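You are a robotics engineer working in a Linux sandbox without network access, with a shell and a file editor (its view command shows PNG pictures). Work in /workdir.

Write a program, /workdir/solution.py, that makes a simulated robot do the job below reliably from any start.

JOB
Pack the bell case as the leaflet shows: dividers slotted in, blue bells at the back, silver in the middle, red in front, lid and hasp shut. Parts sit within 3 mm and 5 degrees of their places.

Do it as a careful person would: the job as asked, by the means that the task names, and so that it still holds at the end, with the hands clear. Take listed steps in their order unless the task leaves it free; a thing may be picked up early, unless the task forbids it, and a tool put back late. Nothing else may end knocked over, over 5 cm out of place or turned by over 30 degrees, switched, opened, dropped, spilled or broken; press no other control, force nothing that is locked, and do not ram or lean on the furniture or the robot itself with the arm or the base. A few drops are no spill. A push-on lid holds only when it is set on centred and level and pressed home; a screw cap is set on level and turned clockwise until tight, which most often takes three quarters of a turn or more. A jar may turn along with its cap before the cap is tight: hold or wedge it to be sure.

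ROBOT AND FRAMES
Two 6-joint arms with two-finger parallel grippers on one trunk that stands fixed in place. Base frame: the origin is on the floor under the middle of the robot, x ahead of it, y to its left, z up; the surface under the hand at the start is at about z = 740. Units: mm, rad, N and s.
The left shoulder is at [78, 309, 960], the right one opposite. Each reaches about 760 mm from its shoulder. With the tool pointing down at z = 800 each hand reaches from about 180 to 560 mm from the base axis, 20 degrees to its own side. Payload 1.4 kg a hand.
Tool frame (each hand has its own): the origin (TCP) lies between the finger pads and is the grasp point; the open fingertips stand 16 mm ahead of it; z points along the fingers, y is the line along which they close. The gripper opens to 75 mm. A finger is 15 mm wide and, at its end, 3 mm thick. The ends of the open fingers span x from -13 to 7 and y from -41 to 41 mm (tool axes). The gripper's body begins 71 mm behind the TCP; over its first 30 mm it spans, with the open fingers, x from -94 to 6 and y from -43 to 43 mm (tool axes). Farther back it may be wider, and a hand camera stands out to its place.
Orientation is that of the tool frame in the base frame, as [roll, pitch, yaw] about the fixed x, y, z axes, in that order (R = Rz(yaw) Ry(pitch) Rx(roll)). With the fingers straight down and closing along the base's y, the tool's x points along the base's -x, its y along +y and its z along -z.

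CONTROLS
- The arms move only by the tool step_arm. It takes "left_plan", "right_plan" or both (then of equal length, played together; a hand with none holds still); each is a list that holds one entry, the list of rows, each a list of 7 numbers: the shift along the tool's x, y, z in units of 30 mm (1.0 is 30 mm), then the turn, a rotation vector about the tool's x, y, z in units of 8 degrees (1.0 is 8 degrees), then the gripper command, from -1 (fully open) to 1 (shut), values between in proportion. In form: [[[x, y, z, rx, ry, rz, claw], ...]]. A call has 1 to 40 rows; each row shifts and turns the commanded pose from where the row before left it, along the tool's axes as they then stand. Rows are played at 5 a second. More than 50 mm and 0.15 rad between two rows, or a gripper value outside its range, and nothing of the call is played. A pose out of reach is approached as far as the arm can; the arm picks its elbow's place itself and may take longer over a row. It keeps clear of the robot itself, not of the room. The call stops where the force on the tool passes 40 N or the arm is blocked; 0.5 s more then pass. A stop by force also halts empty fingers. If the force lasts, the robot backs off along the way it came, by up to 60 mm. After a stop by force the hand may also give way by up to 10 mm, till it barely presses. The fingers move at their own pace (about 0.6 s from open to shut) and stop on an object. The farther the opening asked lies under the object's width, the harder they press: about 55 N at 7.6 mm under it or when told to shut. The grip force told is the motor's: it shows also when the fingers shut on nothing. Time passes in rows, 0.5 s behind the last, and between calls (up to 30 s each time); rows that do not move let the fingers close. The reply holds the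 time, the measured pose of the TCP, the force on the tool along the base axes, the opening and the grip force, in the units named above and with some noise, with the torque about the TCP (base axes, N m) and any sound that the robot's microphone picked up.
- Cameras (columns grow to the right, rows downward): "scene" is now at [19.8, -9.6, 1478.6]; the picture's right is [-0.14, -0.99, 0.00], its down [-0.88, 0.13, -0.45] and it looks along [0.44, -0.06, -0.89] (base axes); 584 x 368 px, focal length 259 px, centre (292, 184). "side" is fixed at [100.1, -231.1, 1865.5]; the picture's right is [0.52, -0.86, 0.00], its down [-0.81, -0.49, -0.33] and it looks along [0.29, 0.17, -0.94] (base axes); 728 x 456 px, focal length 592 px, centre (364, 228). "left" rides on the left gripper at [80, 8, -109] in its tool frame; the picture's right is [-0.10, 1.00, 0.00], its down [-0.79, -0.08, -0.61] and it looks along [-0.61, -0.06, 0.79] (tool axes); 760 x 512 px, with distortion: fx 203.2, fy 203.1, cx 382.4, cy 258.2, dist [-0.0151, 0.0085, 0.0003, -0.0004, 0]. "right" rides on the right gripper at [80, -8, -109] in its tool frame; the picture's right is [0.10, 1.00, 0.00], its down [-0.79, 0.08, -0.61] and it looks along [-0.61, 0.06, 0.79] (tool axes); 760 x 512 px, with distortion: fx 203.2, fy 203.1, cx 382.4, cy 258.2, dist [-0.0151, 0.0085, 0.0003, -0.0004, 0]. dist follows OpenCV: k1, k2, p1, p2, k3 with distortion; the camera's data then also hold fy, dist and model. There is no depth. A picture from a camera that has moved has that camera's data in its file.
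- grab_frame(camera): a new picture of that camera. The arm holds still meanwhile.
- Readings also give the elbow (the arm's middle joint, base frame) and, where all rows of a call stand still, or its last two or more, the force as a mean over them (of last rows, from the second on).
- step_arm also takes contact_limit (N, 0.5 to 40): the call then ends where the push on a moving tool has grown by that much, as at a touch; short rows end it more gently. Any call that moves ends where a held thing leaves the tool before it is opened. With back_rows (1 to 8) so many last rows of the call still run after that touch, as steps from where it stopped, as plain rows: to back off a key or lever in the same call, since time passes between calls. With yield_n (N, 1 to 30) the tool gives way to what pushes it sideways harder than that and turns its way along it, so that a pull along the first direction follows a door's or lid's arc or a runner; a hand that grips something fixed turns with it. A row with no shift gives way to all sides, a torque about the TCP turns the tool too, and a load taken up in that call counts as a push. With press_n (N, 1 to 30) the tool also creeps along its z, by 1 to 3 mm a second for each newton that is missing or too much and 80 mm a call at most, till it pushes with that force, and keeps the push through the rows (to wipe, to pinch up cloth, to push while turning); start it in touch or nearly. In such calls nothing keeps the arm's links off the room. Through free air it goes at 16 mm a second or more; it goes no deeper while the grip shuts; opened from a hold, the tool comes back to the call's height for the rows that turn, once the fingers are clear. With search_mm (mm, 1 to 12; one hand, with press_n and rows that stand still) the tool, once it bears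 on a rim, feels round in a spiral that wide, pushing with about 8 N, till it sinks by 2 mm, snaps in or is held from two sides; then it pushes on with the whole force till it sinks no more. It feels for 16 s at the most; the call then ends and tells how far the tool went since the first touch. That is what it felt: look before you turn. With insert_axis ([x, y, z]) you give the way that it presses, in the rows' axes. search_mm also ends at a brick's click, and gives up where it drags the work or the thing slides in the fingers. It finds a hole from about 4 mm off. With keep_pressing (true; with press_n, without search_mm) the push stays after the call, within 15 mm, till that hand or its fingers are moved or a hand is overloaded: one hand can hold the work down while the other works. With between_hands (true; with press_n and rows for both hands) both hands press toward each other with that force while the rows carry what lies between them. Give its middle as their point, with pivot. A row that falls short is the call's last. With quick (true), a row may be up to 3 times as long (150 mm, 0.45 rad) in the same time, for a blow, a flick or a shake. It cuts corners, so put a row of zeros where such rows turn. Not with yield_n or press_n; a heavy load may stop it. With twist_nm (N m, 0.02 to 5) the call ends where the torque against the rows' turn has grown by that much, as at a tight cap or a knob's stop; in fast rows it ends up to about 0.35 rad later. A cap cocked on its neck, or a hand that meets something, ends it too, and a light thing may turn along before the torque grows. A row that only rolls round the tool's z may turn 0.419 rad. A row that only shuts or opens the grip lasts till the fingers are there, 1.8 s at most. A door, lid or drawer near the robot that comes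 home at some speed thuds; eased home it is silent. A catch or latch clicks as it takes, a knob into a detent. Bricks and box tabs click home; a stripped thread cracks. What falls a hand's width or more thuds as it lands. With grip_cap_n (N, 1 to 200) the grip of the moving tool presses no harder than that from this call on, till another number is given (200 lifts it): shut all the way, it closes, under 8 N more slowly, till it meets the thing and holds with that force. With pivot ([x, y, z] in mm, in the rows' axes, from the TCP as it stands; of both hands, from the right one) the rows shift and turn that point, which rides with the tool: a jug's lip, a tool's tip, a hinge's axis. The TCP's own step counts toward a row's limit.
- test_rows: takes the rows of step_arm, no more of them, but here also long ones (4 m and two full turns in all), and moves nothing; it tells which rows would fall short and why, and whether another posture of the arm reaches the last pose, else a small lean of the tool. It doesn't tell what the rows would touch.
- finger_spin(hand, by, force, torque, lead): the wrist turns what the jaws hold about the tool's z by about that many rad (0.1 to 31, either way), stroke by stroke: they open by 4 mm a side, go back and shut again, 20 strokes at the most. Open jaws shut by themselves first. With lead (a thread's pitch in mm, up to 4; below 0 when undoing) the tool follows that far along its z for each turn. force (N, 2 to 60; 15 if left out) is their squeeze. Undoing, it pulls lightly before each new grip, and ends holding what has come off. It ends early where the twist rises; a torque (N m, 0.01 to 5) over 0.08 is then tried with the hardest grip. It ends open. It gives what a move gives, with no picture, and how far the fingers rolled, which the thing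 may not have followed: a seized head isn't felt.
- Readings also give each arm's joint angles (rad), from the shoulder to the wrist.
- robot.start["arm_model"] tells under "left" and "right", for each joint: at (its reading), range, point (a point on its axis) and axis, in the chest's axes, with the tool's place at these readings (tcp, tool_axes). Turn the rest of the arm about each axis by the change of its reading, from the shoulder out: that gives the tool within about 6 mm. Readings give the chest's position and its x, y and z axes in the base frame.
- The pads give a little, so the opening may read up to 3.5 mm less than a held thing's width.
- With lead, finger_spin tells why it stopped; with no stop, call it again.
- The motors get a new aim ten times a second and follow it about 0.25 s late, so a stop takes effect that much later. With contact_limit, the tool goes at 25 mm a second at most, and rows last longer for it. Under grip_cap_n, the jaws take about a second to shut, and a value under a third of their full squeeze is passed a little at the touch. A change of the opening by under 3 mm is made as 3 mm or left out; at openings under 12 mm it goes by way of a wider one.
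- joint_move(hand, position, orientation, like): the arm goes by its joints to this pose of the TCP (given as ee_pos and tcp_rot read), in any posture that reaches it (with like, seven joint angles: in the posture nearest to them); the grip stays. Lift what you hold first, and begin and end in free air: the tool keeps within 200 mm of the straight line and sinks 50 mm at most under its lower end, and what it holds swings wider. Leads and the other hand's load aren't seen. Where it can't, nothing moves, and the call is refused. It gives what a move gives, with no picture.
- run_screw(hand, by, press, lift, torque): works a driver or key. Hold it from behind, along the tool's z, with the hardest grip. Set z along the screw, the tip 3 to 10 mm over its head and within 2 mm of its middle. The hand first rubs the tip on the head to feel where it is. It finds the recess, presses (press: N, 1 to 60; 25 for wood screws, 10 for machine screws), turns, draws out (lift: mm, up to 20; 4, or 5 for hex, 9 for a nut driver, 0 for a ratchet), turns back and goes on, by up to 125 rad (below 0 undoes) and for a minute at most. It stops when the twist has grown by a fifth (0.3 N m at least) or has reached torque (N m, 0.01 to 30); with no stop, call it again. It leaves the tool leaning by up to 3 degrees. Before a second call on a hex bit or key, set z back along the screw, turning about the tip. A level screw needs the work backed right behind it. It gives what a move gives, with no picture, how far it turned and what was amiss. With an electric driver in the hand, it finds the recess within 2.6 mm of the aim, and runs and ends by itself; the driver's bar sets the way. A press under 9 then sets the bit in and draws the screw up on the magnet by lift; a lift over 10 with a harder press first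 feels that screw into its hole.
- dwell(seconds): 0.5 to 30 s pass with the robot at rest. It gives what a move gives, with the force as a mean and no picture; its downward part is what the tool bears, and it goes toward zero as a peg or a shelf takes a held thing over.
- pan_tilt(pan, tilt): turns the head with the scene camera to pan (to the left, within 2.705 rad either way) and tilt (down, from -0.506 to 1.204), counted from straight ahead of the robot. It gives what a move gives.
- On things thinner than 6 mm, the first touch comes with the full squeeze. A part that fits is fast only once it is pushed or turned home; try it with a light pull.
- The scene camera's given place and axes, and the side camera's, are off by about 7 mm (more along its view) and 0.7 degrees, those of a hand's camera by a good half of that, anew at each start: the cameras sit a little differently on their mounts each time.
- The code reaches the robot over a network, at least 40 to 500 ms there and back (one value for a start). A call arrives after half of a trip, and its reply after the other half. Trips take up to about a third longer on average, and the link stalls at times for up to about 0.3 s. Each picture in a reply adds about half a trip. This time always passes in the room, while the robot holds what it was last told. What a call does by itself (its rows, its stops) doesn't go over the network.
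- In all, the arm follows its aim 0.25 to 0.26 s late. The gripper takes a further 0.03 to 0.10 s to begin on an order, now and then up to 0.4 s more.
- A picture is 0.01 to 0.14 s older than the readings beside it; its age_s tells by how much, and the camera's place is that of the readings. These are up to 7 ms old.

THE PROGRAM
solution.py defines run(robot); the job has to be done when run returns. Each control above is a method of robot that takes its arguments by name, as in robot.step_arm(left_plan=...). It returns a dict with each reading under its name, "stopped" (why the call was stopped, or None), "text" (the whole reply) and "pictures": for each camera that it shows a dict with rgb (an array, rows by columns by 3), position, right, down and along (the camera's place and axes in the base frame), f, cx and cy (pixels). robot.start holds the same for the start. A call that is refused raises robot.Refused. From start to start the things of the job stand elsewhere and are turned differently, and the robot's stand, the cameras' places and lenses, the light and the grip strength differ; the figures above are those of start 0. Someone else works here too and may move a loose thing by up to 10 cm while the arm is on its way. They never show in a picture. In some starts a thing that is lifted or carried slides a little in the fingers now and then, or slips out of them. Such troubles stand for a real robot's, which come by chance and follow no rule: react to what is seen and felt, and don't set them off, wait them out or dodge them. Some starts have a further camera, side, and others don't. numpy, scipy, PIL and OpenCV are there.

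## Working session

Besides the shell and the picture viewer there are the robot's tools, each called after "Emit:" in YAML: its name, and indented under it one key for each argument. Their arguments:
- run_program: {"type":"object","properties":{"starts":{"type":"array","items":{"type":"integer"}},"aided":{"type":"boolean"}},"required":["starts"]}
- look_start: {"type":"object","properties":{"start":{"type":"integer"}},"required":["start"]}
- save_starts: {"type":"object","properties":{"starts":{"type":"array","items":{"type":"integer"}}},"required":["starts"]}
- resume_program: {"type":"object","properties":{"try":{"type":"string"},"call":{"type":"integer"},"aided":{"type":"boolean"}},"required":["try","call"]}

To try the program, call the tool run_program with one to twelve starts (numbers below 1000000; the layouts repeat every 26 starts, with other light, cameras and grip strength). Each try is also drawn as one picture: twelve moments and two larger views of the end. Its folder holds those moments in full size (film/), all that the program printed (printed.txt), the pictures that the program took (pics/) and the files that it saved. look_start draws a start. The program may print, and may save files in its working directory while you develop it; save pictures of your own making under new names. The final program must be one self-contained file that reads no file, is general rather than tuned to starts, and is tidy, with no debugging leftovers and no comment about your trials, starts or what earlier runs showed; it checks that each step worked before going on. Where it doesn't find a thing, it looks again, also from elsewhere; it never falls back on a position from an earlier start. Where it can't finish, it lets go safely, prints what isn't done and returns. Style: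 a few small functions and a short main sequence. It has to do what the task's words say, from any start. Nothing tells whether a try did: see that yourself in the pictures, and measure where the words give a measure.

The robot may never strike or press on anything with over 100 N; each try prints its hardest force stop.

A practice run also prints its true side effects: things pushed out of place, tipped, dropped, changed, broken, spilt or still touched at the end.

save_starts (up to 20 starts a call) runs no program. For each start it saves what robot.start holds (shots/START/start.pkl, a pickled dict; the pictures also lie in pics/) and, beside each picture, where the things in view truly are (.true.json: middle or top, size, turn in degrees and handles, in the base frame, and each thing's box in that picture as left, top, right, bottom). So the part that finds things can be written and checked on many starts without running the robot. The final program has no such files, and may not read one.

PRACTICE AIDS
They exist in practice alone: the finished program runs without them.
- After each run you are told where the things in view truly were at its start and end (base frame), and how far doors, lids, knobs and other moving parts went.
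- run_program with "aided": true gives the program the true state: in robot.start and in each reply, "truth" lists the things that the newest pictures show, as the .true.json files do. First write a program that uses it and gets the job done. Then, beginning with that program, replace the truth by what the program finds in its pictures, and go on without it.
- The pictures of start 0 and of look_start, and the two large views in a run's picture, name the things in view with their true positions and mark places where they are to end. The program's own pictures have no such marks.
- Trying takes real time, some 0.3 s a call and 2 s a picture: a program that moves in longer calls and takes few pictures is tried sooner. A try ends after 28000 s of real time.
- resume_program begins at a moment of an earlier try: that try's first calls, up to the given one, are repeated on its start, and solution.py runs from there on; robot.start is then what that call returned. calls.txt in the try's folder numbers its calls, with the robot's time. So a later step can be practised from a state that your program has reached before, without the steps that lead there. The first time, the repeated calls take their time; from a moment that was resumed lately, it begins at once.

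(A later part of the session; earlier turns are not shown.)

```bash
cd /workdir && wc -l src/*.py && cat src/60_job.py
```

```text
   87 src/10_geometry.py
  148 src/20_shapes.py
  181 src/30_vision.py
  173 src/40_arm.py
  231 src/50_table.py
  578 src/60_job.py
 1398 total
# ---------------------------------------------------------------- looking

ANY_POSE = np.array([4, 4, 4, 7, 7, 0])
FAINT = 0.17  # a part that matches less is not there


def note(*words):
    pass


def park(table, arm):
    goal = tool((240, 480 * arm.side, 960), 0, 0)
    if norm(arm.pose[:3, 3] - goal[:3, 3]) > 40:
        table.travel(arm, goal)


def survey(table):
    """Finds the three things with the head camera, from other directions if need be."""
    missing = [table.case, table.rack, table.tray]
    for pan, tilt in ((0.1, 1.08), (0.45, 1.0), (-0.35, 1.0), (0.1, 0.85)):
        table.robot.pan_tilt(pan=pan, tilt=tilt)
        view = View(table.robot.grab_frame(camera='scene')['pictures']['scene'])
        missing = [thing for thing in missing if not table.spot(view, thing)]
        if not missing:
            return
    raise Trouble(f'the {missing[0].name} was not found')


def calibrate(table, arm):
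    """Finds where the hand's camera truly sits, from the open fingers in its picture, and its tint."""
    spread, found = np.array([3, 3, 5, 0.5, 0.5, 0.5]), []
    for heading in (20, 50, -10):
        table.travel(arm, tool((340, 400 * arm.side, 910), heading * arm.side, 5))
        view, edges = arm.view(), finger_edges(arm.gap, arm.side)
        view.pose = np.eye(4)
        x, match = fit(view, lambda _: (edges, []), lambda x: twist(x * spread) @ inv(arm.told_mount), 6, [])
        found.append((match, *x))
        note('calibrate', match, x * spread)
        if match > 0.78:
            break
    arm.mount = arm.told_mount @ inv(twist(max(found)[1:] * spread))
    arm.tint = np.median(blueness(view.image[:200, 200:560]))


def rise_over(table, arm, place, heading, height, tilts):
    """Takes a hand to about a height over a place, in the first way that has room."""
    poses = [place @ tool((x, y, height), heading + turn, tilt) for y, turn, x, tilt in
             product((0, 40 * arm.side), (0, -25 * arm.side), (-60, -30, -90, 0, -140, -200), tilts)]
    points = hand_points(arm.gap)
    poses.sort(key=lambda pose: norm((pose - place)[:2, 3]) > 120)
    table.travel(arm, max(poses, key=lambda pose: min(table.room(arm, [pose], points), 12)))


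def overlook(table, arm, thing, heading=0):
    """Looks at a thing from well above its front."""
    rise_over(table, arm, thing.pose, heading, 220 if thing is table.tray else 170, (25, 10, 40))
    return table.look(arm, thing)


def peer(table, arm, point, heading=0):
    """Looks steeply down on a point."""
    rise_over(table, arm, flat(point[0] + 50, point[1], 0, TABLE), heading, 150, (0, 15, 30))
    return arm.view()


def find_bells(table, expected=None):
    """Finds the bells that stand on or by the tray; if some are expected there, only those count."""
    arm, tray = table.right, table.tray
    table.parts = [part for part in table.parts if part.holder is not tray]
    for heading in (0, 35, -30):
        view = overlook(table, arm, tray, heading)
        blocks = placed(arm.pose, hand_boxes(arm.gap)) + placed(table.case.pose, [box((-90, -99, 0), (90, 99, 99))])
        stands = [table.ground(x, y) for x, y, _ in apply(tray.pose, grid(0, 0, 200, 200, 20))]
        for score, pose in search_bells(view, stands, 20, blocks):
            bell = Part(bell_colour(skirt_blueness(view, pose, blocks) - arm.tint), tray, inv(tray.pose) @ pose)
            note('bell', bell.kind, score, bell.local[:2, 3])
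            if (score > 0.38 and bell.kind in table.missing() and nearest(bell, tray.parts()) > 36
                    and (expected is None or nearest(bell, [old for old in expected if old.kind == bell.kind]) < 5)):
                table.parts.append(bell)
        if len(tray.parts()) == (9 if expected is None else len(expected)):
            return


def nearest(bell, others):
    """The distance between a bell's middle and that of the nearest of the other bells."""
    return min([norm(apply(bell.pose - other.pose, BELL_MIDDLE)) for other in others if other.is_bell], default=np.inf)


def find_stray(table):
    """Looks closely, from where it was lost on, for a missing bell in any pose."""
    start = table.tray.pose[:3, 3] if table.lost_at is None else table.lost_at
    points = sorted(apply(table.tray.pose, grid(0, 150, 75, 450, 150)), key=lambda point: norm(point - start))
    best_score, best = 0.48, None
    for count, point in enumerate([start] + points):
        arm = table.left if point[1] > 130 else table.right
        park(table, table.other(arm))
        for bell in suspects(table, arm, point):
            score = confirm(table, arm, bell) if best_score < 0.72 else 0
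            if score > best_score:
                best_score, best = score, bell
        if best_score > 0.72 - 0.015 * count:
            break
    if best is None:
        raise Trouble(f'a {table.missing()[0]} bell was not found')
    table.strays.append(best.pose)
    return best


def suspects(table, arm, point):
    """The likeliest missing bells around a point: upright, leaning in the case, or lying."""
    view, blocks, bells, found = peer(table, arm, point), table.blocks(arm), [], []
    for tilt, turn, step in ((0, 360, 20), (12, 45, 20), (36, 20, 20), (54, 12, 20), (100, 10, 40)):
        grounds = [table.ground(x, y, tilt > 70) for x, y, _ in grid(*point[:2], 120, 120, step)]
        stands = [ground @ tipped(heading, tilt) for ground in grounds for heading in range(0, 360, turn)
                  if not 25 < tilt < 70 or ground[2, 3] == TABLE + CASE_FLOOR]
        for score, pose in search_bells(view, stands, step, blocks):
            bell = Part(bell_colour(skirt_blueness(view, pose, blocks) - arm.tint), table.top, up(-TABLE) @ pose)
            if score > 0.25 and table.admits(bell):
                merit = table.measure(view, arm, bell, ANY_POSE) + likeness(view, bell.pose, blocks)[0]
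                found.append((merit, *apply(bell.pose, BELL_MIDDLE)[:2], len(bells)))
                bells.append(bell)
                note('stray', score, merit - score, apply(bell.pose, BELL_MIDDLE), bell.lean)
    return [bells[int(index)] for merit, _, _, index in peaks(found, 6, 3) if merit > 0.55]


def confirm(table, arm, bell):
    """Measures what may be a missing bell from more sides, and scores it; less so if it was tried before."""
    scores, samples = [], []
    for heading, doubt in ((50, 1), (-50, 0.7), (0, 0.4)):
        view, blocks = peer(table, arm, apply(bell.pose, BELL_MIDDLE), heading), table.blocks(arm)
        scores.append(table.measure(view, arm, bell, doubt * ANY_POSE) + likeness(view, bell.pose, blocks)[0])
        samples.extend(skirt_blueness(view, bell.pose, blocks) - arm.tint)
        if np.mean(scores) < 0.38:
            break
    bell.kind = bell_colour(samples)
    note('confirm', bell.kind, np.array(scores) * 100, apply(bell.pose, BELL_MIDDLE), bell.lean, table.admits(bell))
    if bell.lean < 6:
        bell.local = up(-TABLE) @ table.ground(*apply(bell.pose, BELL_MIDDLE)[:2])
    tried = sum(norm(apply(bell.pose - pose, [(0, 0, 0), (0, 0, 84)])) < 20 for pose in table.strays)
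    return (np.mean(scores) - 0.1 * tried) * table.admits(bell)


# ---------------------------------------------------------------- packing

PLACES = ([('long', flat(x, 0, 90, CASE_FLOOR)) for x in (26.25, -26.25)]
          + [('short', flat(0, y, 0, CASE_FLOOR)) for y in (-29.25, 29.25)]
          + [(colour, flat(x, y, 0, CASE_FLOOR)) for colour, x in zip(COLOURS, (52.5, 0, -52.5)) for y in (58.5, 0, -58.5)])


def grasp_pose(part, heading, tilt):
    """The hand in the frame of a part that it holds; from the side, it takes a bell with the fingertips."""
    return tool((0, 0, part.grip_height), heading, tilt) @ up(-11 if abs(tilt) > 45 else 0)


def best_heading(table, arm, part, place, tilt, *without):
    """How well, and with which heading, a hand can hold a part at a place and above it."""
    def merit(heading):
        low = place @ grasp_pose(part, heading, tilt)
        poses = [low, up(part.lift / 2) @ low, up(part.lift) @ low]
        novelty = [norm(apply(pose, points) - apply(barred, points), axis=1).max() - 30
                   for pose in poses for barred in arm.barred]
        return (min(table.room(arm, poses, points, part, *without), 14, *novelty)
                - 0.02 * abs(arm.solve(low)[5]) - 30 * abs(low[2, 1]))

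    points = np.minimum(hand_points(part.opening), (np.inf, np.inf, 2 if abs(tilt) > 45 else 16))
    return max((merit(heading), heading) for heading in (range(-180, 180, 12) if part.is_bell else (0, 180)))


def plan(table, arm, part, start, goal):
    """The merit, heading and tilt of the best grasp that suits a part both at the start and at the goal."""
    options = []
    for tilt in (24, 32, 40) if part.is_bell else (5, 15, 25, 35, 42):
        (here, heading), (there, _) = (best_heading(table, arm, part, place, tilt) for place in (start, goal))
        options.append((min(here, there) - (0.15 if part.is_bell else 0.03) * (tilt - 22), heading, tilt))
    return max(options)


def choose(table, kind, place):
    """Plans the next move toward a place: arm, part, heading and tilt. The part learns where it is bound."""
    goal, loose = table.case.pose @ place, [part for part in table.parts if part.kind == kind and not part.packed]
    loose = ([part for part in loose if norm((part.pose - goal)[:2, 3]) < 20]
             or [part for part in loose if part.holder is not table.tray] or loose)
    moves = []
    for arm in [table.right, table.left] if loose[0].is_bell else [table.left]:
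        moves += [(*plan(table, arm, part, part.pose, goal), arm, part, (table.case, place)) for part in loose]
        merit, heading, tilt, arm, part, bound = max(moves, key=lambda move: move[0])
        note('plan', arm.name, merit, heading, tilt)
        if merit > 6:
            break
    if merit < 4 and part.is_bell:
        spot = free_spot(table, part, [(table.left, 40), (table.right, 24)])[1]
        first = plan(table, table.right, part, part.pose, spot)
        if min(first[0], plan(table, table.left, part, spot, goal)[0]) > merit + 2:
            (merit, heading, tilt), arm, bound = first, table.right, (table.tray, inv(table.tray.pose) @ spot)
    if merit < -15:
        raise Trouble(f'no hand can take a {kind} part to its place')
    part.bound = bound
    return arm, part, heading, tilt


def free_spot(table, bell, holds, lying=False):
    """The merit and pose of the best free place on the tray or out beside the things, for holds (arm, tilt)."""
    def distance(spot, parts):
        return min([norm((part.pose - spot)[:2] @ (*BELL_MIDDLE, 1)) for part in parts], default=np.inf)

    def merit(spot):
        return (min(best_heading(table, arm, bell, spot, tilt)[0] for arm, tilt in holds)
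                - max(0, 170 - distance(spot, [part for part in others if part.lean > 25])) / 15)

    others, radius = [part for part in table.parts if part is not bell], 55 if lying else 27
    points = [point for point in grid(0, -90, 90, 180, 30, 0) if abs(np.abs(point).max() - 118) > radius]
    points = np.r_[apply(table.tray.pose, points), apply(table.rack.pose, grid(0, 165, 60, 0, 30, 0))]
    stances = [tipped(heading, 100) for heading in (-110, -90, 90, 110)] if lying else [np.eye(4)]
    spots = [table.ground(x, y) @ stance for x, y, _ in points for stance in stances]
    return max(((merit(spot), spot) for spot in spots if distance(spot, others) > radius + 27), key=lambda pair: pair[0])


def gauge(table, arm, view):
    """Measures how the held part sits in the fingers; a bell may have slid a long way down in them."""
    part, held, fits = arm.load, arm.load.local, []
    spread = (2, 0.3, 2, 0.3, 2, 0) if part.is_bell else (1, 0.3, 1.5, 0.2, 1.5, 0.2)
    for slid in (0, 7, 14, 21) if part.is_bell else (0,):
        part.local = held @ up(-slid)
        fits.append((table.measure(view, arm, part, spread) - slid / 300, part.local))
    match, part.local = max(fits, key=lambda found: found[0])
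    note('gauge', part.kind, match, untwist(inv(held @ up(70)) @ part.local @ up(70)))


def pick(table, arm, part, heading, tilt):
    holder, grasp, askew = part.holder, grasp_pose(part, heading, tilt), part.lean > 1
    park(table, table.other(arm))
    arm.opening = part.opening
    table.travel(arm, up(part.lift) @ part.pose @ grasp)
    spread = (3, 3, 3, 3, 3, 0) if askew else (3, 3, 0, 0, 0, 0) if part.is_bell else (3, 0.5, 0, 0, 0, 0.3)
    if table.measure(table.look(arm, holder), arm, part, spread) < FAINT:
        table.lose(part)
        raise Trouble(f'a {part.kind} part is not where it was')
    arm.go(up(34) @ part.pose @ grasp, 12)
    if part.is_bell:
        table.measure(arm.view(), arm, part, (1.5, 1.5, 1.5, 2 * askew, 2 * askew, 0))
    else:
        table.measure(table.look(arm, holder), arm, part, (1, 0.5, 0, 0, 0, 0.3))
    if abs(tilt) > 45:
        arm.settle(up(5) @ part.pose @ grasp)
        arm.move(up(-1) @ part.pose @ grasp, 3, touching=True)
    else:
        arm.settle(part.pose @ grasp)
    arm.grip(0)
    note('grip', arm.gap, untwist(inv(grasp) @ inv(part.pose) @ arm.pose))
    shift = untwist(inv(arm.pose) @ part.pose @ grasp)
    part.origin, arm.took_at = (holder, part.local), arm.pose
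    part.local = twist(shift * (1, 0, 1, 0, 1, 0)) @ inv(grasp_pose(part, 0, tilt))
    part.holder, part.tilt, arm.load = arm, tilt, part
    if not arm.holds():
        raise Trouble(f'the fingers missed a {part.kind} part')
    arm.go(up(part.lift) @ arm.pose, 10)
    if part.is_bell and not askew:
        gauge(table, arm, arm.view())


def set_aside(table, arm):
    """Sets the held bell on a free spot.

    Held from the side, it is left on its rim to rock upright, or else laid down so that it is easier to take.
    """
    bell, sideways = arm.load, abs(arm.load.tilt) > 45
    tilt = bell.tilt - 15 * np.sign(bell.tilt) * sideways
    merit, spot = free_spot(table, bell, [(arm, tilt)])
    if sideways and (merit < 4 or abs(tilt) > 70):
        tilt = bell.tilt
        merit, spot = free_spot(table, bell, [(arm, tilt), (arm, -75)], lying=True)
    hand = spot @ grasp_pose(bell, best_heading(table, arm, bell, spot, tilt)[1], tilt)
    note('aside', merit, tilt, apply(inv(table.tray.pose), spot[:3, 3]))
    table.travel(arm, up(bell.lift) @ hand)
    arm.go(up(12) @ hand, 10)
    arm.move(up(-2) @ hand, 3, touching=True)
    arm.load = None
    table.lose(bell)
    arm.grip(bell.opening + 8)
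    arm.go(up(10) @ hand @ up(-30), 8)
    arm.go(up(bell.lift) @ arm.pose, 12)


def stand_up(table, bell):
    """Takes a toppled bell, by its skirt if the handle is out of reach, or first a bell that is in the way."""
    others = [part for part in table.parts if part.is_bell and not part.packed and part.lean < 25]
    options = []
    for bell.grip_height, without in product((HANDLE, SKIRT), ([], others)):
        grasps = [(*best_heading(table, arm, bell, bell.pose, tilt, *without), tilt, arm, bell.grip_height, without)
                  for arm in table.arms for tilt in (*range(-42, 43, 14), *range(55, 136, 10), *range(-105, -54, 10))]
        options.append(max(grasps, key=lambda g: min(g[0], 6) - 0.05 * abs(g[2]) - 2.5 * g[3].side))
        note('stand', options[-1][3].name, *options[-1][:3], bell.grip_height, len(without))
        if options[-1][0] > -2:
            break
    merit, heading, tilt, arm, bell.grip_height, without = max(options, key=lambda option: option[0])
    if merit < -10:
        table.lose(bell)
        raise Trouble(f'a {bell.kind} bell lies where no hand can take it')
    if without:
        points = apply(bell.pose @ grasp_pose(bell, heading, tilt), hand_points(bell.opening))
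        bell, arm = min(others, key=lambda part: clearance(points, [part.hull()])), table.right
        _, heading, tilt = plan(table, arm, bell, bell.pose, bell.pose)
    bell.bound = None
    pick(table, arm, bell, heading, tilt)
    set_aside(table, arm)


def gather(table):
    """Finds the bells that are missing, and stands up those that have toppled."""
    for _ in range(16):
        toppled = [part for part in table.parts if part.lean > 25]
        if table.missing():
            table.parts.append(find_stray(table))
        elif toppled:
            stand_up(table, toppled[0])
        else:
            return
    raise Trouble('a bell does not stand up')


def hover(table, arm, goal):
    """Takes the hand to the goal, and corrects it until the picture has the held part where it should be."""
    part = arm.load
    for _ in range(5):
        arm.settle(goal(), part.local[:3, 3], 0.6)
        table.look(arm, part.bound[0])
        error = (goal() @ part.local - part.pose)[:3, 3]
        note('hover', error)
        if norm(error[:2]) < 0.75:
            return


def slot_in(table, arm, hand):
    """Lowers a divider between its ribs, anew if it meets their tops, and presses it home."""
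    def press(stages, enough):
        for height, sway in stages:
            arm.move(hand(height, along), 4, touching=True)
            if sway:
                arm.follow([hand(height, along + sway * np.cos(angle), sway * np.sin(angle))
                            for angle in np.arange(0, 7, 0.7)] + [hand(height, along)], touching=True)
            left = (arm.pose - hand(0))[2, 3]
            note('down', height, untwist(inv(hand(0) @ arm.load.local) @ arm.load.pose))
            if left < enough or left - height > 27:
                break
        return left

    for along in (-1, -2.5, 0.5):
        hover(table, arm, lambda: hand(55, along))
        if press([(32, 0), (39, 4), (28, 4)], 37) < 37:
            break
        arm.move(hand(57), 6, touching=True)
    else:
        raise Trouble('a divider does not find its slots')
    left = press([(15, 0), (-3, 0), (-10, 3), (-18, 6)], 1.2)
    arm.move(arm.pose, touching=True)
    if left > 12:
        raise Trouble('a divider sticks in its slots')


def put(table, arm):
    """Sets the held part down where it is bound, and measures whether it sits there.

    A long divider leans toward the robot as far as its slots allow, so that the wrist clears the lid.
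    """
    def hand(height, along=0, across=0):
        above = frame((0, 0, height), (-np.clip(height / 11, 1, 3.5) * (part.kind == 'long'), 0, 0))
        return holder.pose @ place @ above @ flat(0, 0, heading) @ flat(along, across) @ inv(part.local)

    part, (holder, place) = arm.load, arm.load.bound
    heading = best_heading(table, arm, part, holder.pose @ place, part.tilt)[1]
    table.travel(arm, hand(part.lift))
    gauge(table, arm, table.look(arm, holder))
    arm.go(hand(55), 10)
    if part.is_bell:
        gauge(table, arm, table.look(arm, holder))
        arm.settle(hand(46), part.local[:3, 3], 2)
        ahead = 0.07 * (part.tilt - 13)  # a bell comes to rest nearer to a leaning hand
        arm.go(hand(9, ahead), 10)
        hover(table, arm, lambda: hand(3.5, ahead))
    else:
        slot_in(table, arm, hand)
    part.local, part.holder, arm.load = place, holder, None
    arm.grip(24)
    arm.go(up(part.lift) @ arm.pose, 12)
    if not part.is_bell:
        table.travel(arm, part.pose @ flat(0, 70) @ inv(part.pose) @ arm.pose)
    spread = (1.5, 1.5, 0, 0, 0, 0) if part.is_bell else (0, 0, 2, 0, 0, 0)
    if table.measure(table.look(arm, holder), arm, part, spread) < FAINT:
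        table.lose(part)
        raise Trouble(f'a {part.kind} part is not where it was put')
    error = untwist(inv(place) @ part.local)
    note('put', part.kind, error, 0.07 * (part.tilt - 13))
    part.packed = holder is table.case and norm(error[:3]) < (min(2.1 + 0.2 * part.tries, 2.7) if part.is_bell else 3)
    part.tries += holder is table.case
    if part.packed and not part.is_bell:
        part.local = place


def review(table):
    """Measures the packed bells from three sides; those that have shifted count as loose again."""
    arm, finds = table.left, {part: [] for part in table.parts if part.is_bell and part.packed}
    park(table, table.right)
    for y, heading in ((58, 45), (0, 0), (-58, -45)):
        rise_over(table, arm, table.case.pose @ flat(90, y), heading, 130, (0, 12, 25, 40))
        view = table.look(arm, table.case)
        for bell, found in finds.items():
            bell.local = bell.bound[1]
            found.append((max(table.measure(view, arm, bell, (2.5, 2.5, 0, 0, 0, 0)) - 0.2, 0.01), bell.local))
    for bell, found in finds.items():
        weights, poses = zip(*found)
        bell.local = np.average(poses, 0, weights)
        bell.packed = norm((bell.local - bell.bound[1])[:3, 3]) < 2.6
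        note('review', bell.kind, np.array(weights) * 100, bell.bound[1][:2, 3], (bell.local - bell.bound[1])[:2, 3])
    table.shaken = False


def pack(table, count):
    """Fills that many of the places, in the leaflet's order."""
    for _ in range(9):
        gaps = [(kind, place) for kind, place in PLACES[:count]
                if not any(part.packed and part.bound[1] is place for part in table.parts)]
        if gaps:
            if not any(arm.load for arm in table.arms):
                gather(table)
                pick(table, *choose(table, *gaps[0]))
            arm = table.left if table.left.load else table.right
            (put if arm.load.bound else set_aside)(table, arm)
        elif table.shaken:
            review(table)
        else:
            return
    raise Trouble('a part does not sit in its place')


# ---------------------------------------------------------------- closing

def close_lid(table):
    """Pinches the hasp and eases the lid down along its arc."""
    def hand(angle):
        return table.case.pose @ tool(apply(hasp_pose(angle, 80), (0, 0, -36)), 0, tilt + (60 - tilt) * angle / 100) @ up(-4)

    arm = table.left
    park(table, table.right)
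    overlook(table, arm, table.case)
    for tilt in (28, 24, 20, 16):
        if arm.reaches([frame((-8, 0, 0)) @ hand(angle) for angle in (30, -2)]):
            break
    arm.opening = 50
    table.travel(arm, hand(table.lid) @ up(-70))
    arm.go(hand(table.lid), 10)
    arm.grip(0, 10)
    if 22 < arm.gap < 29:
        arc = np.r_[np.arange(table.lid - 1, 10, -3), 10:-1.9:-0.6]
        arm.follow([hand(angle) for angle in arc], touching=True)
        table.lid = min(arc, key=lambda angle: norm(hand(angle)[:3, 3] - arm.pose[:3, 3]))
    note('lid', tilt, table.lid, arm.gap, str('thud' in table.robot._last['text']), table.robot._last['left_force'])
    shut = table.lid < 3 and 22 < arm.gap < 29
    arm.grip(50)
    arm.go(arm.pose @ up(-50))
    if not shut:
        raise Trouble('the lid did not shut')
    table.lid, table.case.bare, table.case.usual_match = 0.0, shut_case_shape(), 0


def measure_hasp(table, arm):
    def pose_at(x, start):
        return table.case.pose @ frame(x[1:]) @ hasp_pose(0, start + 7 * x[0])

    view, blocks = table.look(arm, table.case), placed(arm.pose, hand_boxes(arm.gap))
    fits = [(*fit(view, hasp_shape, lambda x: pose_at(x * (1, 0.4, 0.7, 0.7), start), 4, blocks, 30), start)
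            for start in range(0, 101, 14)]
    x, match, start = max(fits, key=lambda found: found[1])
    table.hasp = start + 7 * x[0]
    note('hasp', table.hasp, match, x[1:], np.array([f[1] * 100 for f in fits]))
    if match < 0.3:
        raise Trouble('the hasp was not seen')


def close_hasp(table):
    """Folds the hasp down with the side of a fingertip, and presses it until it is seen to be shut."""
    def hand(angle, deeper=0):
        tip = frame(apply(hasp_pose(0, angle), (deeper - 4, 0, -41)), (0, -lean, 0))
        return table.case.pose @ tip @ tool((0, 0, 0), -90 * arm.side, 10) @ up(-16)

    points = hand_points(0)
    for lean, arm in product((42, 36, 30, 24), table.arms):
        poses = [hand(115), hand(60, -15), hand(0, -10)]
        if (table.room(arm, poses, points[points[:, 2] < -30]) > 5
                and arm.reaches([frame((-8, 0, 0)) @ pose for pose in poses])):
            break
    note('push', lean, arm.name)
    park(table, table.other(arm))
    arm.opening = 0
    table.travel(arm, hand(115))
    measure_hasp(table, arm)
    for deeper in (8, 12, 20, 30, 40):
        arc = [hand(angle) for angle in np.arange(table.hasp + 20, 0, -7)]
        note('pushed', arm.follow(arc + [hand(0, depth) for depth in range(0, deeper + 1, 2)], touching=True),
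             table.robot._last[arm.name + '_force'], apply(inv(table.case.pose) @ arm.pose, (0, 0, 16)))
        arm.follow([hand(0, depth) for depth in range(deeper, -12, -8)] + [hand(30, -15), hand(60, -15)], touching=True)
        measure_hasp(table, arm)
        if table.hasp < (0.3 if deeper == 8 else 3):
            break
    arm.go(up(30) @ hand(100))
    if table.hasp >= 3:
        raise Trouble('the hasp did not shut')


# ---------------------------------------------------------------- the job

def prepare(table):
    for arm in table.arms:
        arm.go(tool((240, 480 * arm.side, 960), 0, 0))
    table.parts = [Part(kind, table.rack, flat(x, 0, 90, TRAY_FLOOR))
                   for kind, x in (('long', 60), ('long', 20), ('short', -20), ('short', -60))]
    survey(table)
    calibrate(table, table.right)
    find_bells(table)
    park(table, table.right)
    calibrate(table, table.left)
    overlook(table, table.left, table.rack)
    overlook(table, table.left, table.case)


def recover(table):
    """Takes the hands out of the way and finds everything anew."""
    for arm in table.arms:
        if arm.load and not arm.holds():
            table.lose(arm.load)
            arm.load = None
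        if not arm.load:
            arm.grip(max(arm.opening, 26))
        if arm.pose[2, 3] < TABLE + 150:
            goals = [frame((-back, 0, TABLE + 160 - arm.pose[2, 3])) @ arm.pose for back in (0, 25, 50, 80)]
            arm.move(max(goals, key=lambda goal: min(arm.slack([goal]), 0)), 12)
        park(table, arm)
    if table.lid > 90:
        survey(table)
    if table.missing() and table.tray.parts():
        find_bells(table, table.tray.parts())


def attempt(table, step, *details):
    """Does a step, again after each trouble; tells whether it worked."""
    for troubles in range(6):
        try:
            if troubles:
                recover(table)
            step(table, *details)
            return True
        except (Trouble, ValueError, table.robot.Refused) as trouble:
            note('TROUBLE', trouble)
            print(table.robot.n, 'Trouble:', trouble)
    return False


def withdraw(table):
    """Puts back what a hand still holds, and takes both hands clear."""
    for arm in table.arms:
        if arm.holds():
            table.travel(arm, up(arm.load.lift) @ arm.took_at)
            arm.move(arm.took_at, 5, touching=True)
            arm.grip(arm.load.opening)
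            arm.go(up(100) @ arm.pose, 12)
        park(table, arm)


def run(robot):
    table = Table(robot)
    steps = [('finding the things', prepare)]
    steps += [(f'{kind} {"bell" if kind in COLOURS else "divider"}', pack, index + 1)
              for index, (kind, _) in enumerate(PLACES)]
    steps += [('lid', close_lid), ('hasp', close_hasp)]
    while steps and attempt(table, *steps[0][1:]):
        steps.pop(0)
    attempt(table, withdraw)
    if steps:
        print('Not done:', ', '.join(step[0] for step in steps))
```

```bash
cd /workdir && cat src/50_table.py
```

```text
# ---------------------------------------------------------------- what stands on the table

class Part:
    """A divider or a bell; its pose counts from its holder, which is a thing or an arm."""

    def __init__(self, kind, holder, pose):
        self.kind, self.holder, self.local = kind, holder, pose
        self.is_bell = kind not in ('long', 'short')
        self.half = {'long': LONG, 'short': SHORT}.get(kind)
        self.solid = divider_shape(self.half) if self.half else (np.zeros((0, 4, 3)), BELL_BOXES)
        self.extent = (21, 21, 84) if self.is_bell else (self.half, 2, DIVIDER_HEIGHT)
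        self.grip_height, self.lift = (HANDLE, 96) if self.is_bell else (38, 62)
        self.tilt = self.origin = self.bound = None
        self.packed, self.tries = False, 0

    @property
    def pose(self):
        return self.holder.pose @ self.local

    @property
    def lean(self):
        return np.degrees(np.arccos(min(self.pose[2, 2], 1)))

    @property
    def opening(self):
        return 46 if self.grip_height == SKIRT else 26

    def shape(self, eye):
        return (bell_outline(eye), []) if self.is_bell else self.solid

    def hull(self):
        x, y, z = self.extent
        return box((-x, -y, 0), (x, y, z), self.pose)

    def corners(self):
        x, y, z = self.extent
        return np.array(list(product((-x, 0, x), (-y, y), (0, z / 2))))


class Thing:
    """The case, the rack or the tray."""

    def __init__(self, table, index, name, shape, marks, surround):
        self.table, self.name, self.slots = table, name, slice(12 + 3 * index, 15 + 3 * index)
        self.bare, self.marks, self.surround, self.usual_match = shape, marks, surround, 0

    @property
    def pose(self):
        return flat(*self.table.state[self.slots], TABLE)

    def parts(self):
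        return [part for part in self.table.parts if part.holder is self]

    def landmarks(self):
        """The parts that help to place the thing; packed bells do not, as they are checked against it."""
        return [part for part in self.parts() if not (part.is_bell and self is self.table.case)]

    def shape(self, eye):
        edges = [moved(part.local, part.shape(apply(inv(part.local), eye))[0]) for part in self.landmarks()]
        return (np.concatenate([self.bare[0]] + edges),
                self.bare[1] + [block for part in self.parts() if not part.is_bell
                                for block in placed(part.local, part.solid[1])])


class Table:
    """Keeps a Kalman estimate of both arms' joint offsets and of where the things stand."""

    def __init__(self, robot):
        def marks(half_x, half_y, z, limit=np.inf):
            points = ring(half_x, half_y, z, ANY, 20)[:, 0]
            return points[points[:, 0] < limit]

        self.robot, self.parts, self.lid, self.hasp = robot, [], 100.0, 80.0
        self.left, self.right = self.arms = Arm(robot, 'left', 1), Arm(robot, 'right', -1)
        self.state, self.cov = np.zeros(21), np.diag([1.5 ** 2] * 12 + [0.0] * 9)
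        self.top = SimpleNamespace(pose=up(TABLE), bare=([], []))
        self.lost_at, self.strays, self.shaken = None, [], False
        lid = lid_pose(self.lid)
        self.case = Thing(self, 0, 'case', case_shape(),
                          np.r_[marks(80, 88, 52), marks(80, 88, 8), marks(40, 55, 8),
                                apply(lid, np.r_[marks(80, 88, 4), marks(80, 88, 40)])],
                          np.r_[marks(100, 112, 0, 60), apply(lid, marks(100, 112, 45, 60))])
        self.rack = Thing(self, 1, 'rack', rack_shape(), marks(78, 88, 8), marks(98, 108, 8))
        self.tray = Thing(self, 2, 'tray', tray_shape(), marks(117.5, 117.5, 11),
                          np.r_[marks(103, 103, 11), marks(133, 133, 11)])

    def other(self, arm):
        return self.left if arm is self.right else self.right

    def lose(self, part):
        """Forgets where a bell is; a divider that left the hand is next sought where it was taken."""
        if part.is_bell:
            self.lost_at = apply(part.pose, BELL_MIDDLE)
            self.shaken |= norm(self.lost_at[:2] - self.case.pose[:2, 3]) < 150
            self.parts.remove(part)
        elif part.holder in self.arms:
            part.holder, part.local = part.origin

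    def missing(self):
        """The colours of the bells whose places are not known."""
        return list((Counter(COLOURS * 3) - Counter(part.kind for part in self.parts)).elements())

    def ground(self, x, y, lying=False):
        """The frame on which a bell would rest there; in the case, a lying one rests on the dividers."""
        for thing, half, z in ((self.tray, 120, TRAY_FLOOR), (self.case, 90, CASE_FLOOR + lying * DIVIDER_HEIGHT)):
            if np.abs(apply(inv(thing.pose), (x, y, TABLE))).max() < half:
                return frame((x, y, TABLE + z))
        return frame((x, y, TABLE))

    def admits(self, bell):
        """Whether a missing bell could be there: above the ground, and with its skirt clear of other things."""
        axis = apply(bell.pose, [(0, 0, 10), (0, 0, 25), (0, 0, 75)])
        others = [block for part in self.parts for block in placed(part.pose, part.solid[1])]
        others += placed(self.case.pose, self.case.bare[1][:4])
        return (bell.kind in self.missing() and clearance(axis[:2], others) > 5
                and all(z > self.ground(x, y)[2, 3] - 4 for x, y, z in axis))

    def doubt(self, thing, mm, degrees):
        extra = np.zeros(21)
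        extra[thing.slots] = mm ** 2, mm ** 2, degrees ** 2
        return np.diag(extra)

    def spot(self, view, thing):
        """Finds a thing anywhere in a picture of the head camera; tells whether it did."""
        def refine(place):
            x, match = fit(view, thing.shape, lambda x: flat(*(place + x * (12, 8, 3)), TABLE), 3, [])
            note('spot', thing.name, place + x * (12, 8, 3), match)
            return match, *(place + x * (12, 8, 3))

        places = search_table(view, table_cues(view)[thing.name], thing.marks, thing.surround)
        match, *place = max(map(refine, places), default=[0])
        if match < 0.25:
            return False
        if norm((place - self.state[thing.slots]) / (30, 30, 5)) > 1:
            self.state[thing.slots] = place
            self.cov[thing.slots], self.cov[:, thing.slots] = 0, 0
        self.cov += self.doubt(thing, 9, 1.5)
        return True

    def blocks(self, arm, *without):
        """What hides things from a hand's camera."""
        boxes = [block for part in self.parts if part not in without for block in placed(part.pose, part.solid[1])]
        if self.case not in without:
            boxes += placed(self.case.pose, self.case.bare[1][:4]) + [self.lid_box()]
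        return boxes + placed(arm.pose, hand_boxes(arm.gap))

    def lid_box(self):
        return box((-86, -95, 0), (86, 95, 48), self.case.pose @ lid_pose(self.lid))

    def look(self, arm, thing):
        """Fits a thing in a new picture of the hand's camera, and corrects the arm by it."""
        def in_tool(state):
            return inv(forward(arm.side, arm.joints + state[own])) @ flat(*state[thing.slots], TABLE)

        view, own = arm.view(), slice(0, 6) if arm is self.left else slice(6, 12)
        if thing is self.top:
            return view
        guess, noise = in_tool(self.state), np.diag([0.8, 0.8, 0.8, 0.25, 0.25, 0.25]) ** 2
        slopes = np.stack([untwist(in_tool(self.state + 0.01 * e) @ inv(guess)) / 0.01 for e in np.eye(21)], 1)
        hand, blocks, found = arm.pose, self.blocks(arm, thing, *thing.landmarks()), []
        for mm, degrees, starts in ((2, 1, 150), (12, 5, 700)):
            spread = np.linalg.cholesky(slopes @ (self.cov + self.doubt(thing, mm, degrees)) @ slopes.T + 3 * noise)
            x, match = fit(view, thing.shape, lambda x: hand @ twist(spread @ x) @ guess, 6, blocks, starts)
            found.append((match, *spread @ x))
            if match > 0.55:
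                break
        match, *error = max(found)
        surprise = error @ inv(slopes @ self.cov @ slopes.T + noise) @ error
        note('look', arm.name, thing.name, match, np.array(error), surprise)
        if match < max(0.3, 0.68 * thing.usual_match):
            thing.usual_match = 0
            raise Trouble(f'the {thing.name} is not where it was')
        thing.usual_match = (thing.usual_match + match) / 2
        self.cov += self.doubt(thing, 20, 8) if surprise > 20 else self.doubt(thing, 0.2, 0.1)
        gain = self.cov @ slopes.T @ inv(slopes @ self.cov @ slopes.T + noise)
        self.state, self.cov = self.state + gain @ error, self.cov - gain @ slopes @ self.cov
        self.left.offsets, self.right.offsets = self.state[:6], self.state[6:12]
        arm.fix = thing.pose @ inv(twist(error) @ guess) @ inv(forward(arm.side, arm.joints + arm.offsets))
        view.pose = arm.pose @ arm.mount
        return view

    def measure(self, view, arm, part, spread, starts=60):
        """Refines a part's pose along the axes that the spread allows; returns the match."""
        def change(x):
            return up(pivot) @ twist(axes @ x) @ up(-pivot)

        axes, pose = np.diag(spread)[:, np.array(spread) > 0], part.pose
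        pivot = part.grip_height if part.holder is arm else BELL_MIDDLE[2]
        blocks = self.blocks(arm, part)
        if part.holder is not arm:
            blocks += placed(part.holder.pose, part.holder.bare[1])
        x, match = fit(view, part.shape, lambda x: pose @ change(x), axes.shape[1], blocks, starts)
        note('measure', part.kind, match, axes @ x)
        part.local = part.local @ change(x)
        return match

    def obstacles(self, *without):
        """What a hand has to keep clear of; the leaflet stands behind the tray."""
        boxes = [self.lid_box(), box((-8, -14, -47), (2, 14, 2), self.case.pose @ hasp_pose(self.lid, self.hasp)),
                 box((-999, -999, 0), (999, 999, TABLE)), box((150, -260, 0), (300, 200, 330), self.tray.pose),
                 box((-120, -120, -50), (120, 120, TRAY_FLOOR), self.tray.pose)]
        boxes += [wall for thing in (self.case, self.rack, self.tray) for wall in placed(thing.pose, thing.bare[1][:4])]
        return boxes + BODY + [part.hull() for part in self.parts if part not in without and part.holder not in self.arms]

    def room(self, arm, poses, points, *without):
        """The least of the clearance in mm and the joints' slack in degrees over some poses."""
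        points = [apply(pose, points) for pose in poses]
        points += [apply(wrist_pose(arm.side, arm.solve(pose)), WRIST_MOTOR) for pose in poses]
        return min(clearance(np.concatenate(points), self.obstacles(*without)), arm.slack(poses) + 2)

    def travel(self, arm, goal):
        """Takes a hand to the goal, drawing it back on the way as far as the lid and the rest require."""
        def room(route):
            stops = [arm.pose] + route
            return self.room(arm, [pose for a, b in zip(stops, stops[1:])
                                   for pose in blend(arm.side, a, b, np.linspace(0, 1, 12))], points)

        points = hand_points(max(arm.gap, arm.opening))
        if arm.load:
            points = np.r_[points, apply(arm.load.local, arm.load.corners())]
        height = max(arm.pose[2, 3], goal[2, 3], TABLE + 150)
        turned = frame(arm.pose[:3, 3] - goal[:3, 3]) @ goal
        routes = [[goal]] + [[frame((-back, 0, height - pose[2, 3])) @ pose for pose in (first, goal)] + [goal]
                             for first in (arm.pose, turned) for back in (0, 40, 80, 120, 160)]
        enough = min(self.room(arm, [arm.pose, goal], points) - 2, 15)
        route = max(routes, key=lambda route: min(room(route), enough))
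        note('travel', arm.name, len(route), room(route), enough)
        for pose in route:
            arm.go(pose)
```

```bash
cd /workdir && cat src/10_geometry.py src/20_shapes.py
```

```text
"""Packs the bell case: dividers, bells by colour, lid and hasp.

The head camera finds the case, the divider rack and the bell tray roughly. The hand cameras then
fit edge models to them, which both places them exactly and calibrates the arms. Units are mm and
degrees. A thing's frame stands on the table, with x away from the robot and y to its left.
"""
from collections import Counter
from itertools import product
from types import SimpleNamespace

import cv2
import numpy as np
from numpy.linalg import inv, norm
from scipy.spatial.transform import Rotation

TABLE = 740.0


class Trouble(Exception):
    """A step did not work out."""


# ---------------------------------------------------------------- geometry

def frame(shift=(0, 0, 0), turn=(0, 0, 0)):
    pose = np.eye(4)
    pose[:3, :3] = cv2.Rodrigues(np.radians(np.array(turn, float)))[0]
    pose[:3, 3] = shift
    return pose


def twist(six):
    return frame(six[:3], six[3:])


def untwist(pose):
    return np.r_[pose[:3, 3], Rotation.from_matrix(pose[:3, :3]).as_rotvec(degrees=True)]


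def flat(x, y, heading=0, z=0):
    return frame((x, y, z), (0, 0, heading))


def up(height):
    return frame((0, 0, height))


def tool(place, heading, tilt):
    """Hand pose with the fingers leaning from straight down toward the heading."""
    return frame(place, (0, 0, heading)) @ frame(turn=(0, 180 - tilt, 0))


def apply(pose, points):
    return np.asarray(points) @ pose[:3, :3].T + pose[:3, 3]


def unit(vectors):
    return vectors / (norm(vectors, axis=-1, keepdims=True) + 1e-9)


def box(low, high, pose=np.eye(4)):
    low, high = np.array(low, float), np.array(high, float)
    return pose @ frame((low + high) / 2), np.abs(high - low) / 2


def placed(pose, boxes):
    return [(pose @ middle, half) for middle, half in boxes]


def hidden(eye, points, boxes):
    """Which points cannot be seen from the eye."""
    blocked = np.zeros(len(points), bool)
    for middle, half in boxes:
        start = apply(inv(middle), eye)
        way = apply(inv(middle), points) - start + 1e-9
        one, other = (0.15 - half - start) / way, (half - 0.15 - start) / way
        enter, leave = np.minimum(one, other).max(1), np.maximum(one, other).min(1)
        blocked |= (enter < leave) & (enter < 1) & (leave > 0)
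    return blocked


def clearance(points, boxes):
    """Least distance from the points to the boxes, below zero inside one."""
    return min([(np.abs(apply(inv(middle), points)) - half).max(-1).min() for middle, half in boxes],
               default=np.inf)


# ---------------------------------------------------------------- shapes
# An edge sample holds its point, its tangent, a side and the change of colour toward that side.

ANY, LIGHTER, GREENER, REDDER = (0, 0, 0), (1, 1, 1), (-1, 3, -1), (2, -1, 0)
CASE_FLOOR, CASE_RIM, TRAY_FLOOR = 8.5, 56.0, 6.0
LONG, SHORT, DIVIDER_HEIGHT = 85.5, 76.5, 42.2
BELL_Z = [0, 2.5, 5, 8, 11, 15, 20, 25, 29, 33, 35.5, 37.3, 38.3, 44, 47, 51, 55, 70, 75.5, 79, 83.6, 84.6]
BELL_R = [20.5, 20.5, 18.8, 17.6, 16.55, 15.4, 14.5, 14.1, 13.5, 11.7, 9.2, 6.4, 5, 4.2, 4.3, 5.3, 6.05, 6.2, 5.3, 6.2, 3.8, 0]
BELL_MIDDLE, HANDLE, SKIRT, COLOURS = np.array([0, 0, 42]), 70, 22, ('blue', 'silver', 'red')
BELL_BOXES = [box((-14, -14, 0), (14, 14, 33)), box((-6, -6, 33), (6, 6, 84))]


def line(start, end, side, change, step=6):
    start, end = np.array(start, float), np.array(end, float)
    count = max(1, int(norm(end - start) / step))
    return np.array([[start + (end - start) * (i + 0.5) / count, unit(end - start), side, change]
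                     for i in range(count)])


def ring(half_x, half_y, z, change, step=6):
    """A level rectangle, with the change of colour toward its outside."""
    return np.concatenate([edge for s in (1, -1) for edge in (
        line((-half_x, s * half_y, z), (half_x, s * half_y, z), (0, s, 0), change, step),
        line((s * half_x, -half_y, z), (s * half_x, half_y, z), (s, 0, 0), change, step))])


def walls(half_x, half_y, height, thick):
    return [wall for s in (1, -1) for wall in (
        box((-half_x, s * half_y, 0), (half_x, s * (half_y - thick), height)),
        box((s * half_x, -half_y, 0), (s * (half_x - thick), half_y, height)))]


def moved(pose, edges):
    out = edges.copy()
    out[:, :3] = edges[:, :3] @ pose[:3, :3].T
    out[:, 0] += pose[:3, 3]
    return out


def lid_pose(angle):
    """The lid's frame in the case's; shut, it lies on the middle of the rim."""
    return frame((88, 0, CASE_RIM), (0, angle, 0)) @ frame((-88, 0, 0))


def hasp_pose(lid, angle):
    """The hasp's frame in the case's; shut, it hangs straight down from its pivot."""
    return lid_pose(lid) @ frame((-87.2, 0, 12.2), (0, angle, 0))


def hasp_shape(_):
    edges = [line((-1, y, -2), (-1, y, -46), (0, y, 0), ANY, 2) for y in (12.9, -12.9)]
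    return np.concatenate(edges + [line((x, -13, -46), (x, 13, -46), (0, 0, -1), ANY, 2) for x in (0, -7.3)]), []


def shut_case_shape():
    edges = [ring(85.5, 94.5, 0, LIGHTER), ring(85.5, 94.5, 103.6, ANY)]
    edges += [line((x, y, 0), (x, y, 103.6), (x, y, 0), ANY) for x, y in product((85.5, -85.5), (94.5, -94.5))]
    return np.concatenate(edges), [box((-85.5, -94.5, 0), (85.5, 94.5, 103.6))]


def case_shape():
    edges = [ring(85.5, 94.5, CASE_RIM, ANY), ring(78, 87, CASE_RIM, GREENER), ring(78, 87, 7.8, (-1, -1, -1), 9),
             ring(85.4, 94.4, 0, LIGHTER), moved(lid_pose(100), ring(85.5, 94.5, 0, LIGHTER))]
    edges += [line((-85.5, s * 94.5, 0), (-85.5, s * 94.5, CASE_RIM), (-1, s, 0), LIGHTER) for s in (1, -1)]
    boxes = walls(85.4, 94.4, CASE_RIM, 7.4)
    for quarter, (slot, wall) in enumerate([(26.25, 87), (29.25, 78)] * 2):
        turn = flat(0, 0, 90 * quarter)
        for x, s in product((slot, -slot), (1, -1)):
            boxes.append(box((x + s * 1.8, wall - 5.4, 0), (x + s * 5.8, wall, 54), turn))
            edges += [moved(turn, line((x + s * off, wall - 5.4, 10), (x + s * off, wall - 5.4, 46), (s * side, 0, 0),
                                       GREENER, 9)) for off, side in ((1.8, 1), (5.8, -1))]
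    return np.concatenate(edges), boxes


def rack_shape():
    edges = [ring(90, 99.8, 13.3, ANY), ring(90, 99.8, 0, LIGHTER), ring(85.4, 95.2, 13.3, REDDER)]
    return np.concatenate(edges), walls(90, 99.8, 13.3, 4.6)


def tray_shape():
    edges = [ring(119.8, 119.8, 13.6, (-1, 0, 1)), ring(119.8, 119.8, 0, LIGHTER), ring(115.3, 115.3, 13.6, (1, 0, -1)),
             ring(115.3, 115.3, TRAY_FLOOR, (-1, -1, -1))]
    return np.concatenate(edges), walls(119.8, 119.8, 13.6, 4.5)


def divider_shape(half):
    """A divider lies along x, with the origin in the middle of its lower edge."""
    top = DIVIDER_HEIGHT
    edges = [line((3 - half, s * 1.25, top), (half - 3, s * 1.25, top), (0, -s, 0), REDDER) for s in (1, -1)]
    for e, s in product((1, -1), (1, -1)):
        edges.append(line((e * half, s * 1.25, 3), (e * half, s * 1.25, top - 3), (-e, -s, 0), REDDER))
    return np.concatenate(edges), [box((-half, -1.25, 0), (half, 1.25, top))]


def bell_outline(eye):
    """The silhouette and the bright rings of an upright bell at the origin."""
    def surface(z, angle):
        z, angle = np.broadcast_arrays(z, angle + np.arctan2(eye[1], eye[0]))
        outward = np.c_[np.cos(angle), np.sin(angle), 0 * angle]
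        return outward * np.interp(z, BELL_Z, BELL_R)[:, None] + np.outer(z, (0, 0, 1)), outward

    z = np.r_[1:33:2.0, 33:38, 39:78:2.5, 78:84.7:0.5]
    slope = np.gradient(np.interp(z, BELL_Z, BELL_R), z)
    cosine = (np.interp(z, BELL_Z, BELL_R) + slope * (eye[2] - z)) / np.hypot(*eye[:2])
    z, slope, cosine = (value[np.abs(cosine) < 1] for value in (z, slope, cosine))
    edges = []
    for sign in (1, -1):
        points, outward = surface(z, sign * np.arccos(cosine))
        sides = outward - np.outer(slope, (0, 0, 1))
        edges.append(np.stack([points, unit(np.cross(sides, eye - points)), sides, 0 * points], 1))
    arcs = [(0, 0, np.linspace(-3, 3, 36))] + [(z + side, -side, np.linspace(-1.1, 1.1, 8))
                                               for z in (13, 27.8) for side in (1, -1)]
    for z, side, angles in arcs:
        points, outward = surface(z, angles)
        edges.append(np.stack([points, np.cross(outward, (0, 0, 1)), 0 * points + (0, 0, side) if side else outward,
                               0 * points + (abs(side), abs(side), 0)], 1))
    edges = np.concatenate(edges)
    rays = edges[:, :1] + unit(eye - edges[:, :1]) * np.arange(0, 90, 1.5)[:, None]
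    return edges[(norm(rays[..., :2], axis=-1) > np.interp(rays[..., 2], BELL_Z, BELL_R, 0, 0) - 0.15).all(1)]


def tipped(heading, tilt):
    """A bell that is tipped over its rim toward a heading, with its middle above the origin."""
    height = BELL_R[0] * np.sin(np.radians(tilt)) + BELL_MIDDLE[2] * np.cos(np.radians(tilt))
    return flat(0, 0, heading, height) @ frame(turn=(0, tilt, 0)) @ frame(-BELL_MIDDLE)


def finger_edges(gap, side):
    """Edges of the open gripper in its tool frame; the two hands are mirror images."""
    chains = [(-1, (-1, 1, 1), (-15.8, 0, 3.9), (-53.9, -2.55, -38.1)),
              (1, (-1, -1, 1), (-15.2, 0, 3.9), (-44.6, 1.93, -28.1)),
              (-1, (0, -1, 0), (5.4, -3.75, 8.9), (5.55, -7.4, -12.1), (5.8, -22.9, -50.1)),
              (1, (0, 1, 0), (5.4, 3.75, 8.9), (5.55, 7.4, -12.1), (5.55, 21.6, -46.1)),
              (1, (0, 1, 0), (3.7, 24.6, -54.1), (3.45, 24.8, -65.1)),
              (-1, (0, -1, 0), (6.1, -24.2, -62.6), (-26.9, -24, -62.8)),
              (1, (0, 0, 1), (6.1, -12, -64.2), (6.1, -30, -64.2)),
              (0, (0, 0, 1), (-0.9, -25, -70.8), (-0.9, -3, -70.8))]
    edges = np.concatenate([moved(frame((0, finger * gap / 2, 0)), line(start, end, outside, LIGHTER, 2))
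                            for finger, outside, *points in chains for start, end in zip(points, points[1:])])
    return moved(np.diag([1.0, side, 1, 1]), edges)


def hand_boxes(gap):
    """What the gripper hides from its own camera."""
    return [box((-150, -gap / 2 - wide, -200), (9, gap / 2 + wide, front))
            for wide, front in ((7, 19), (16, -12), (28, -32))]
```

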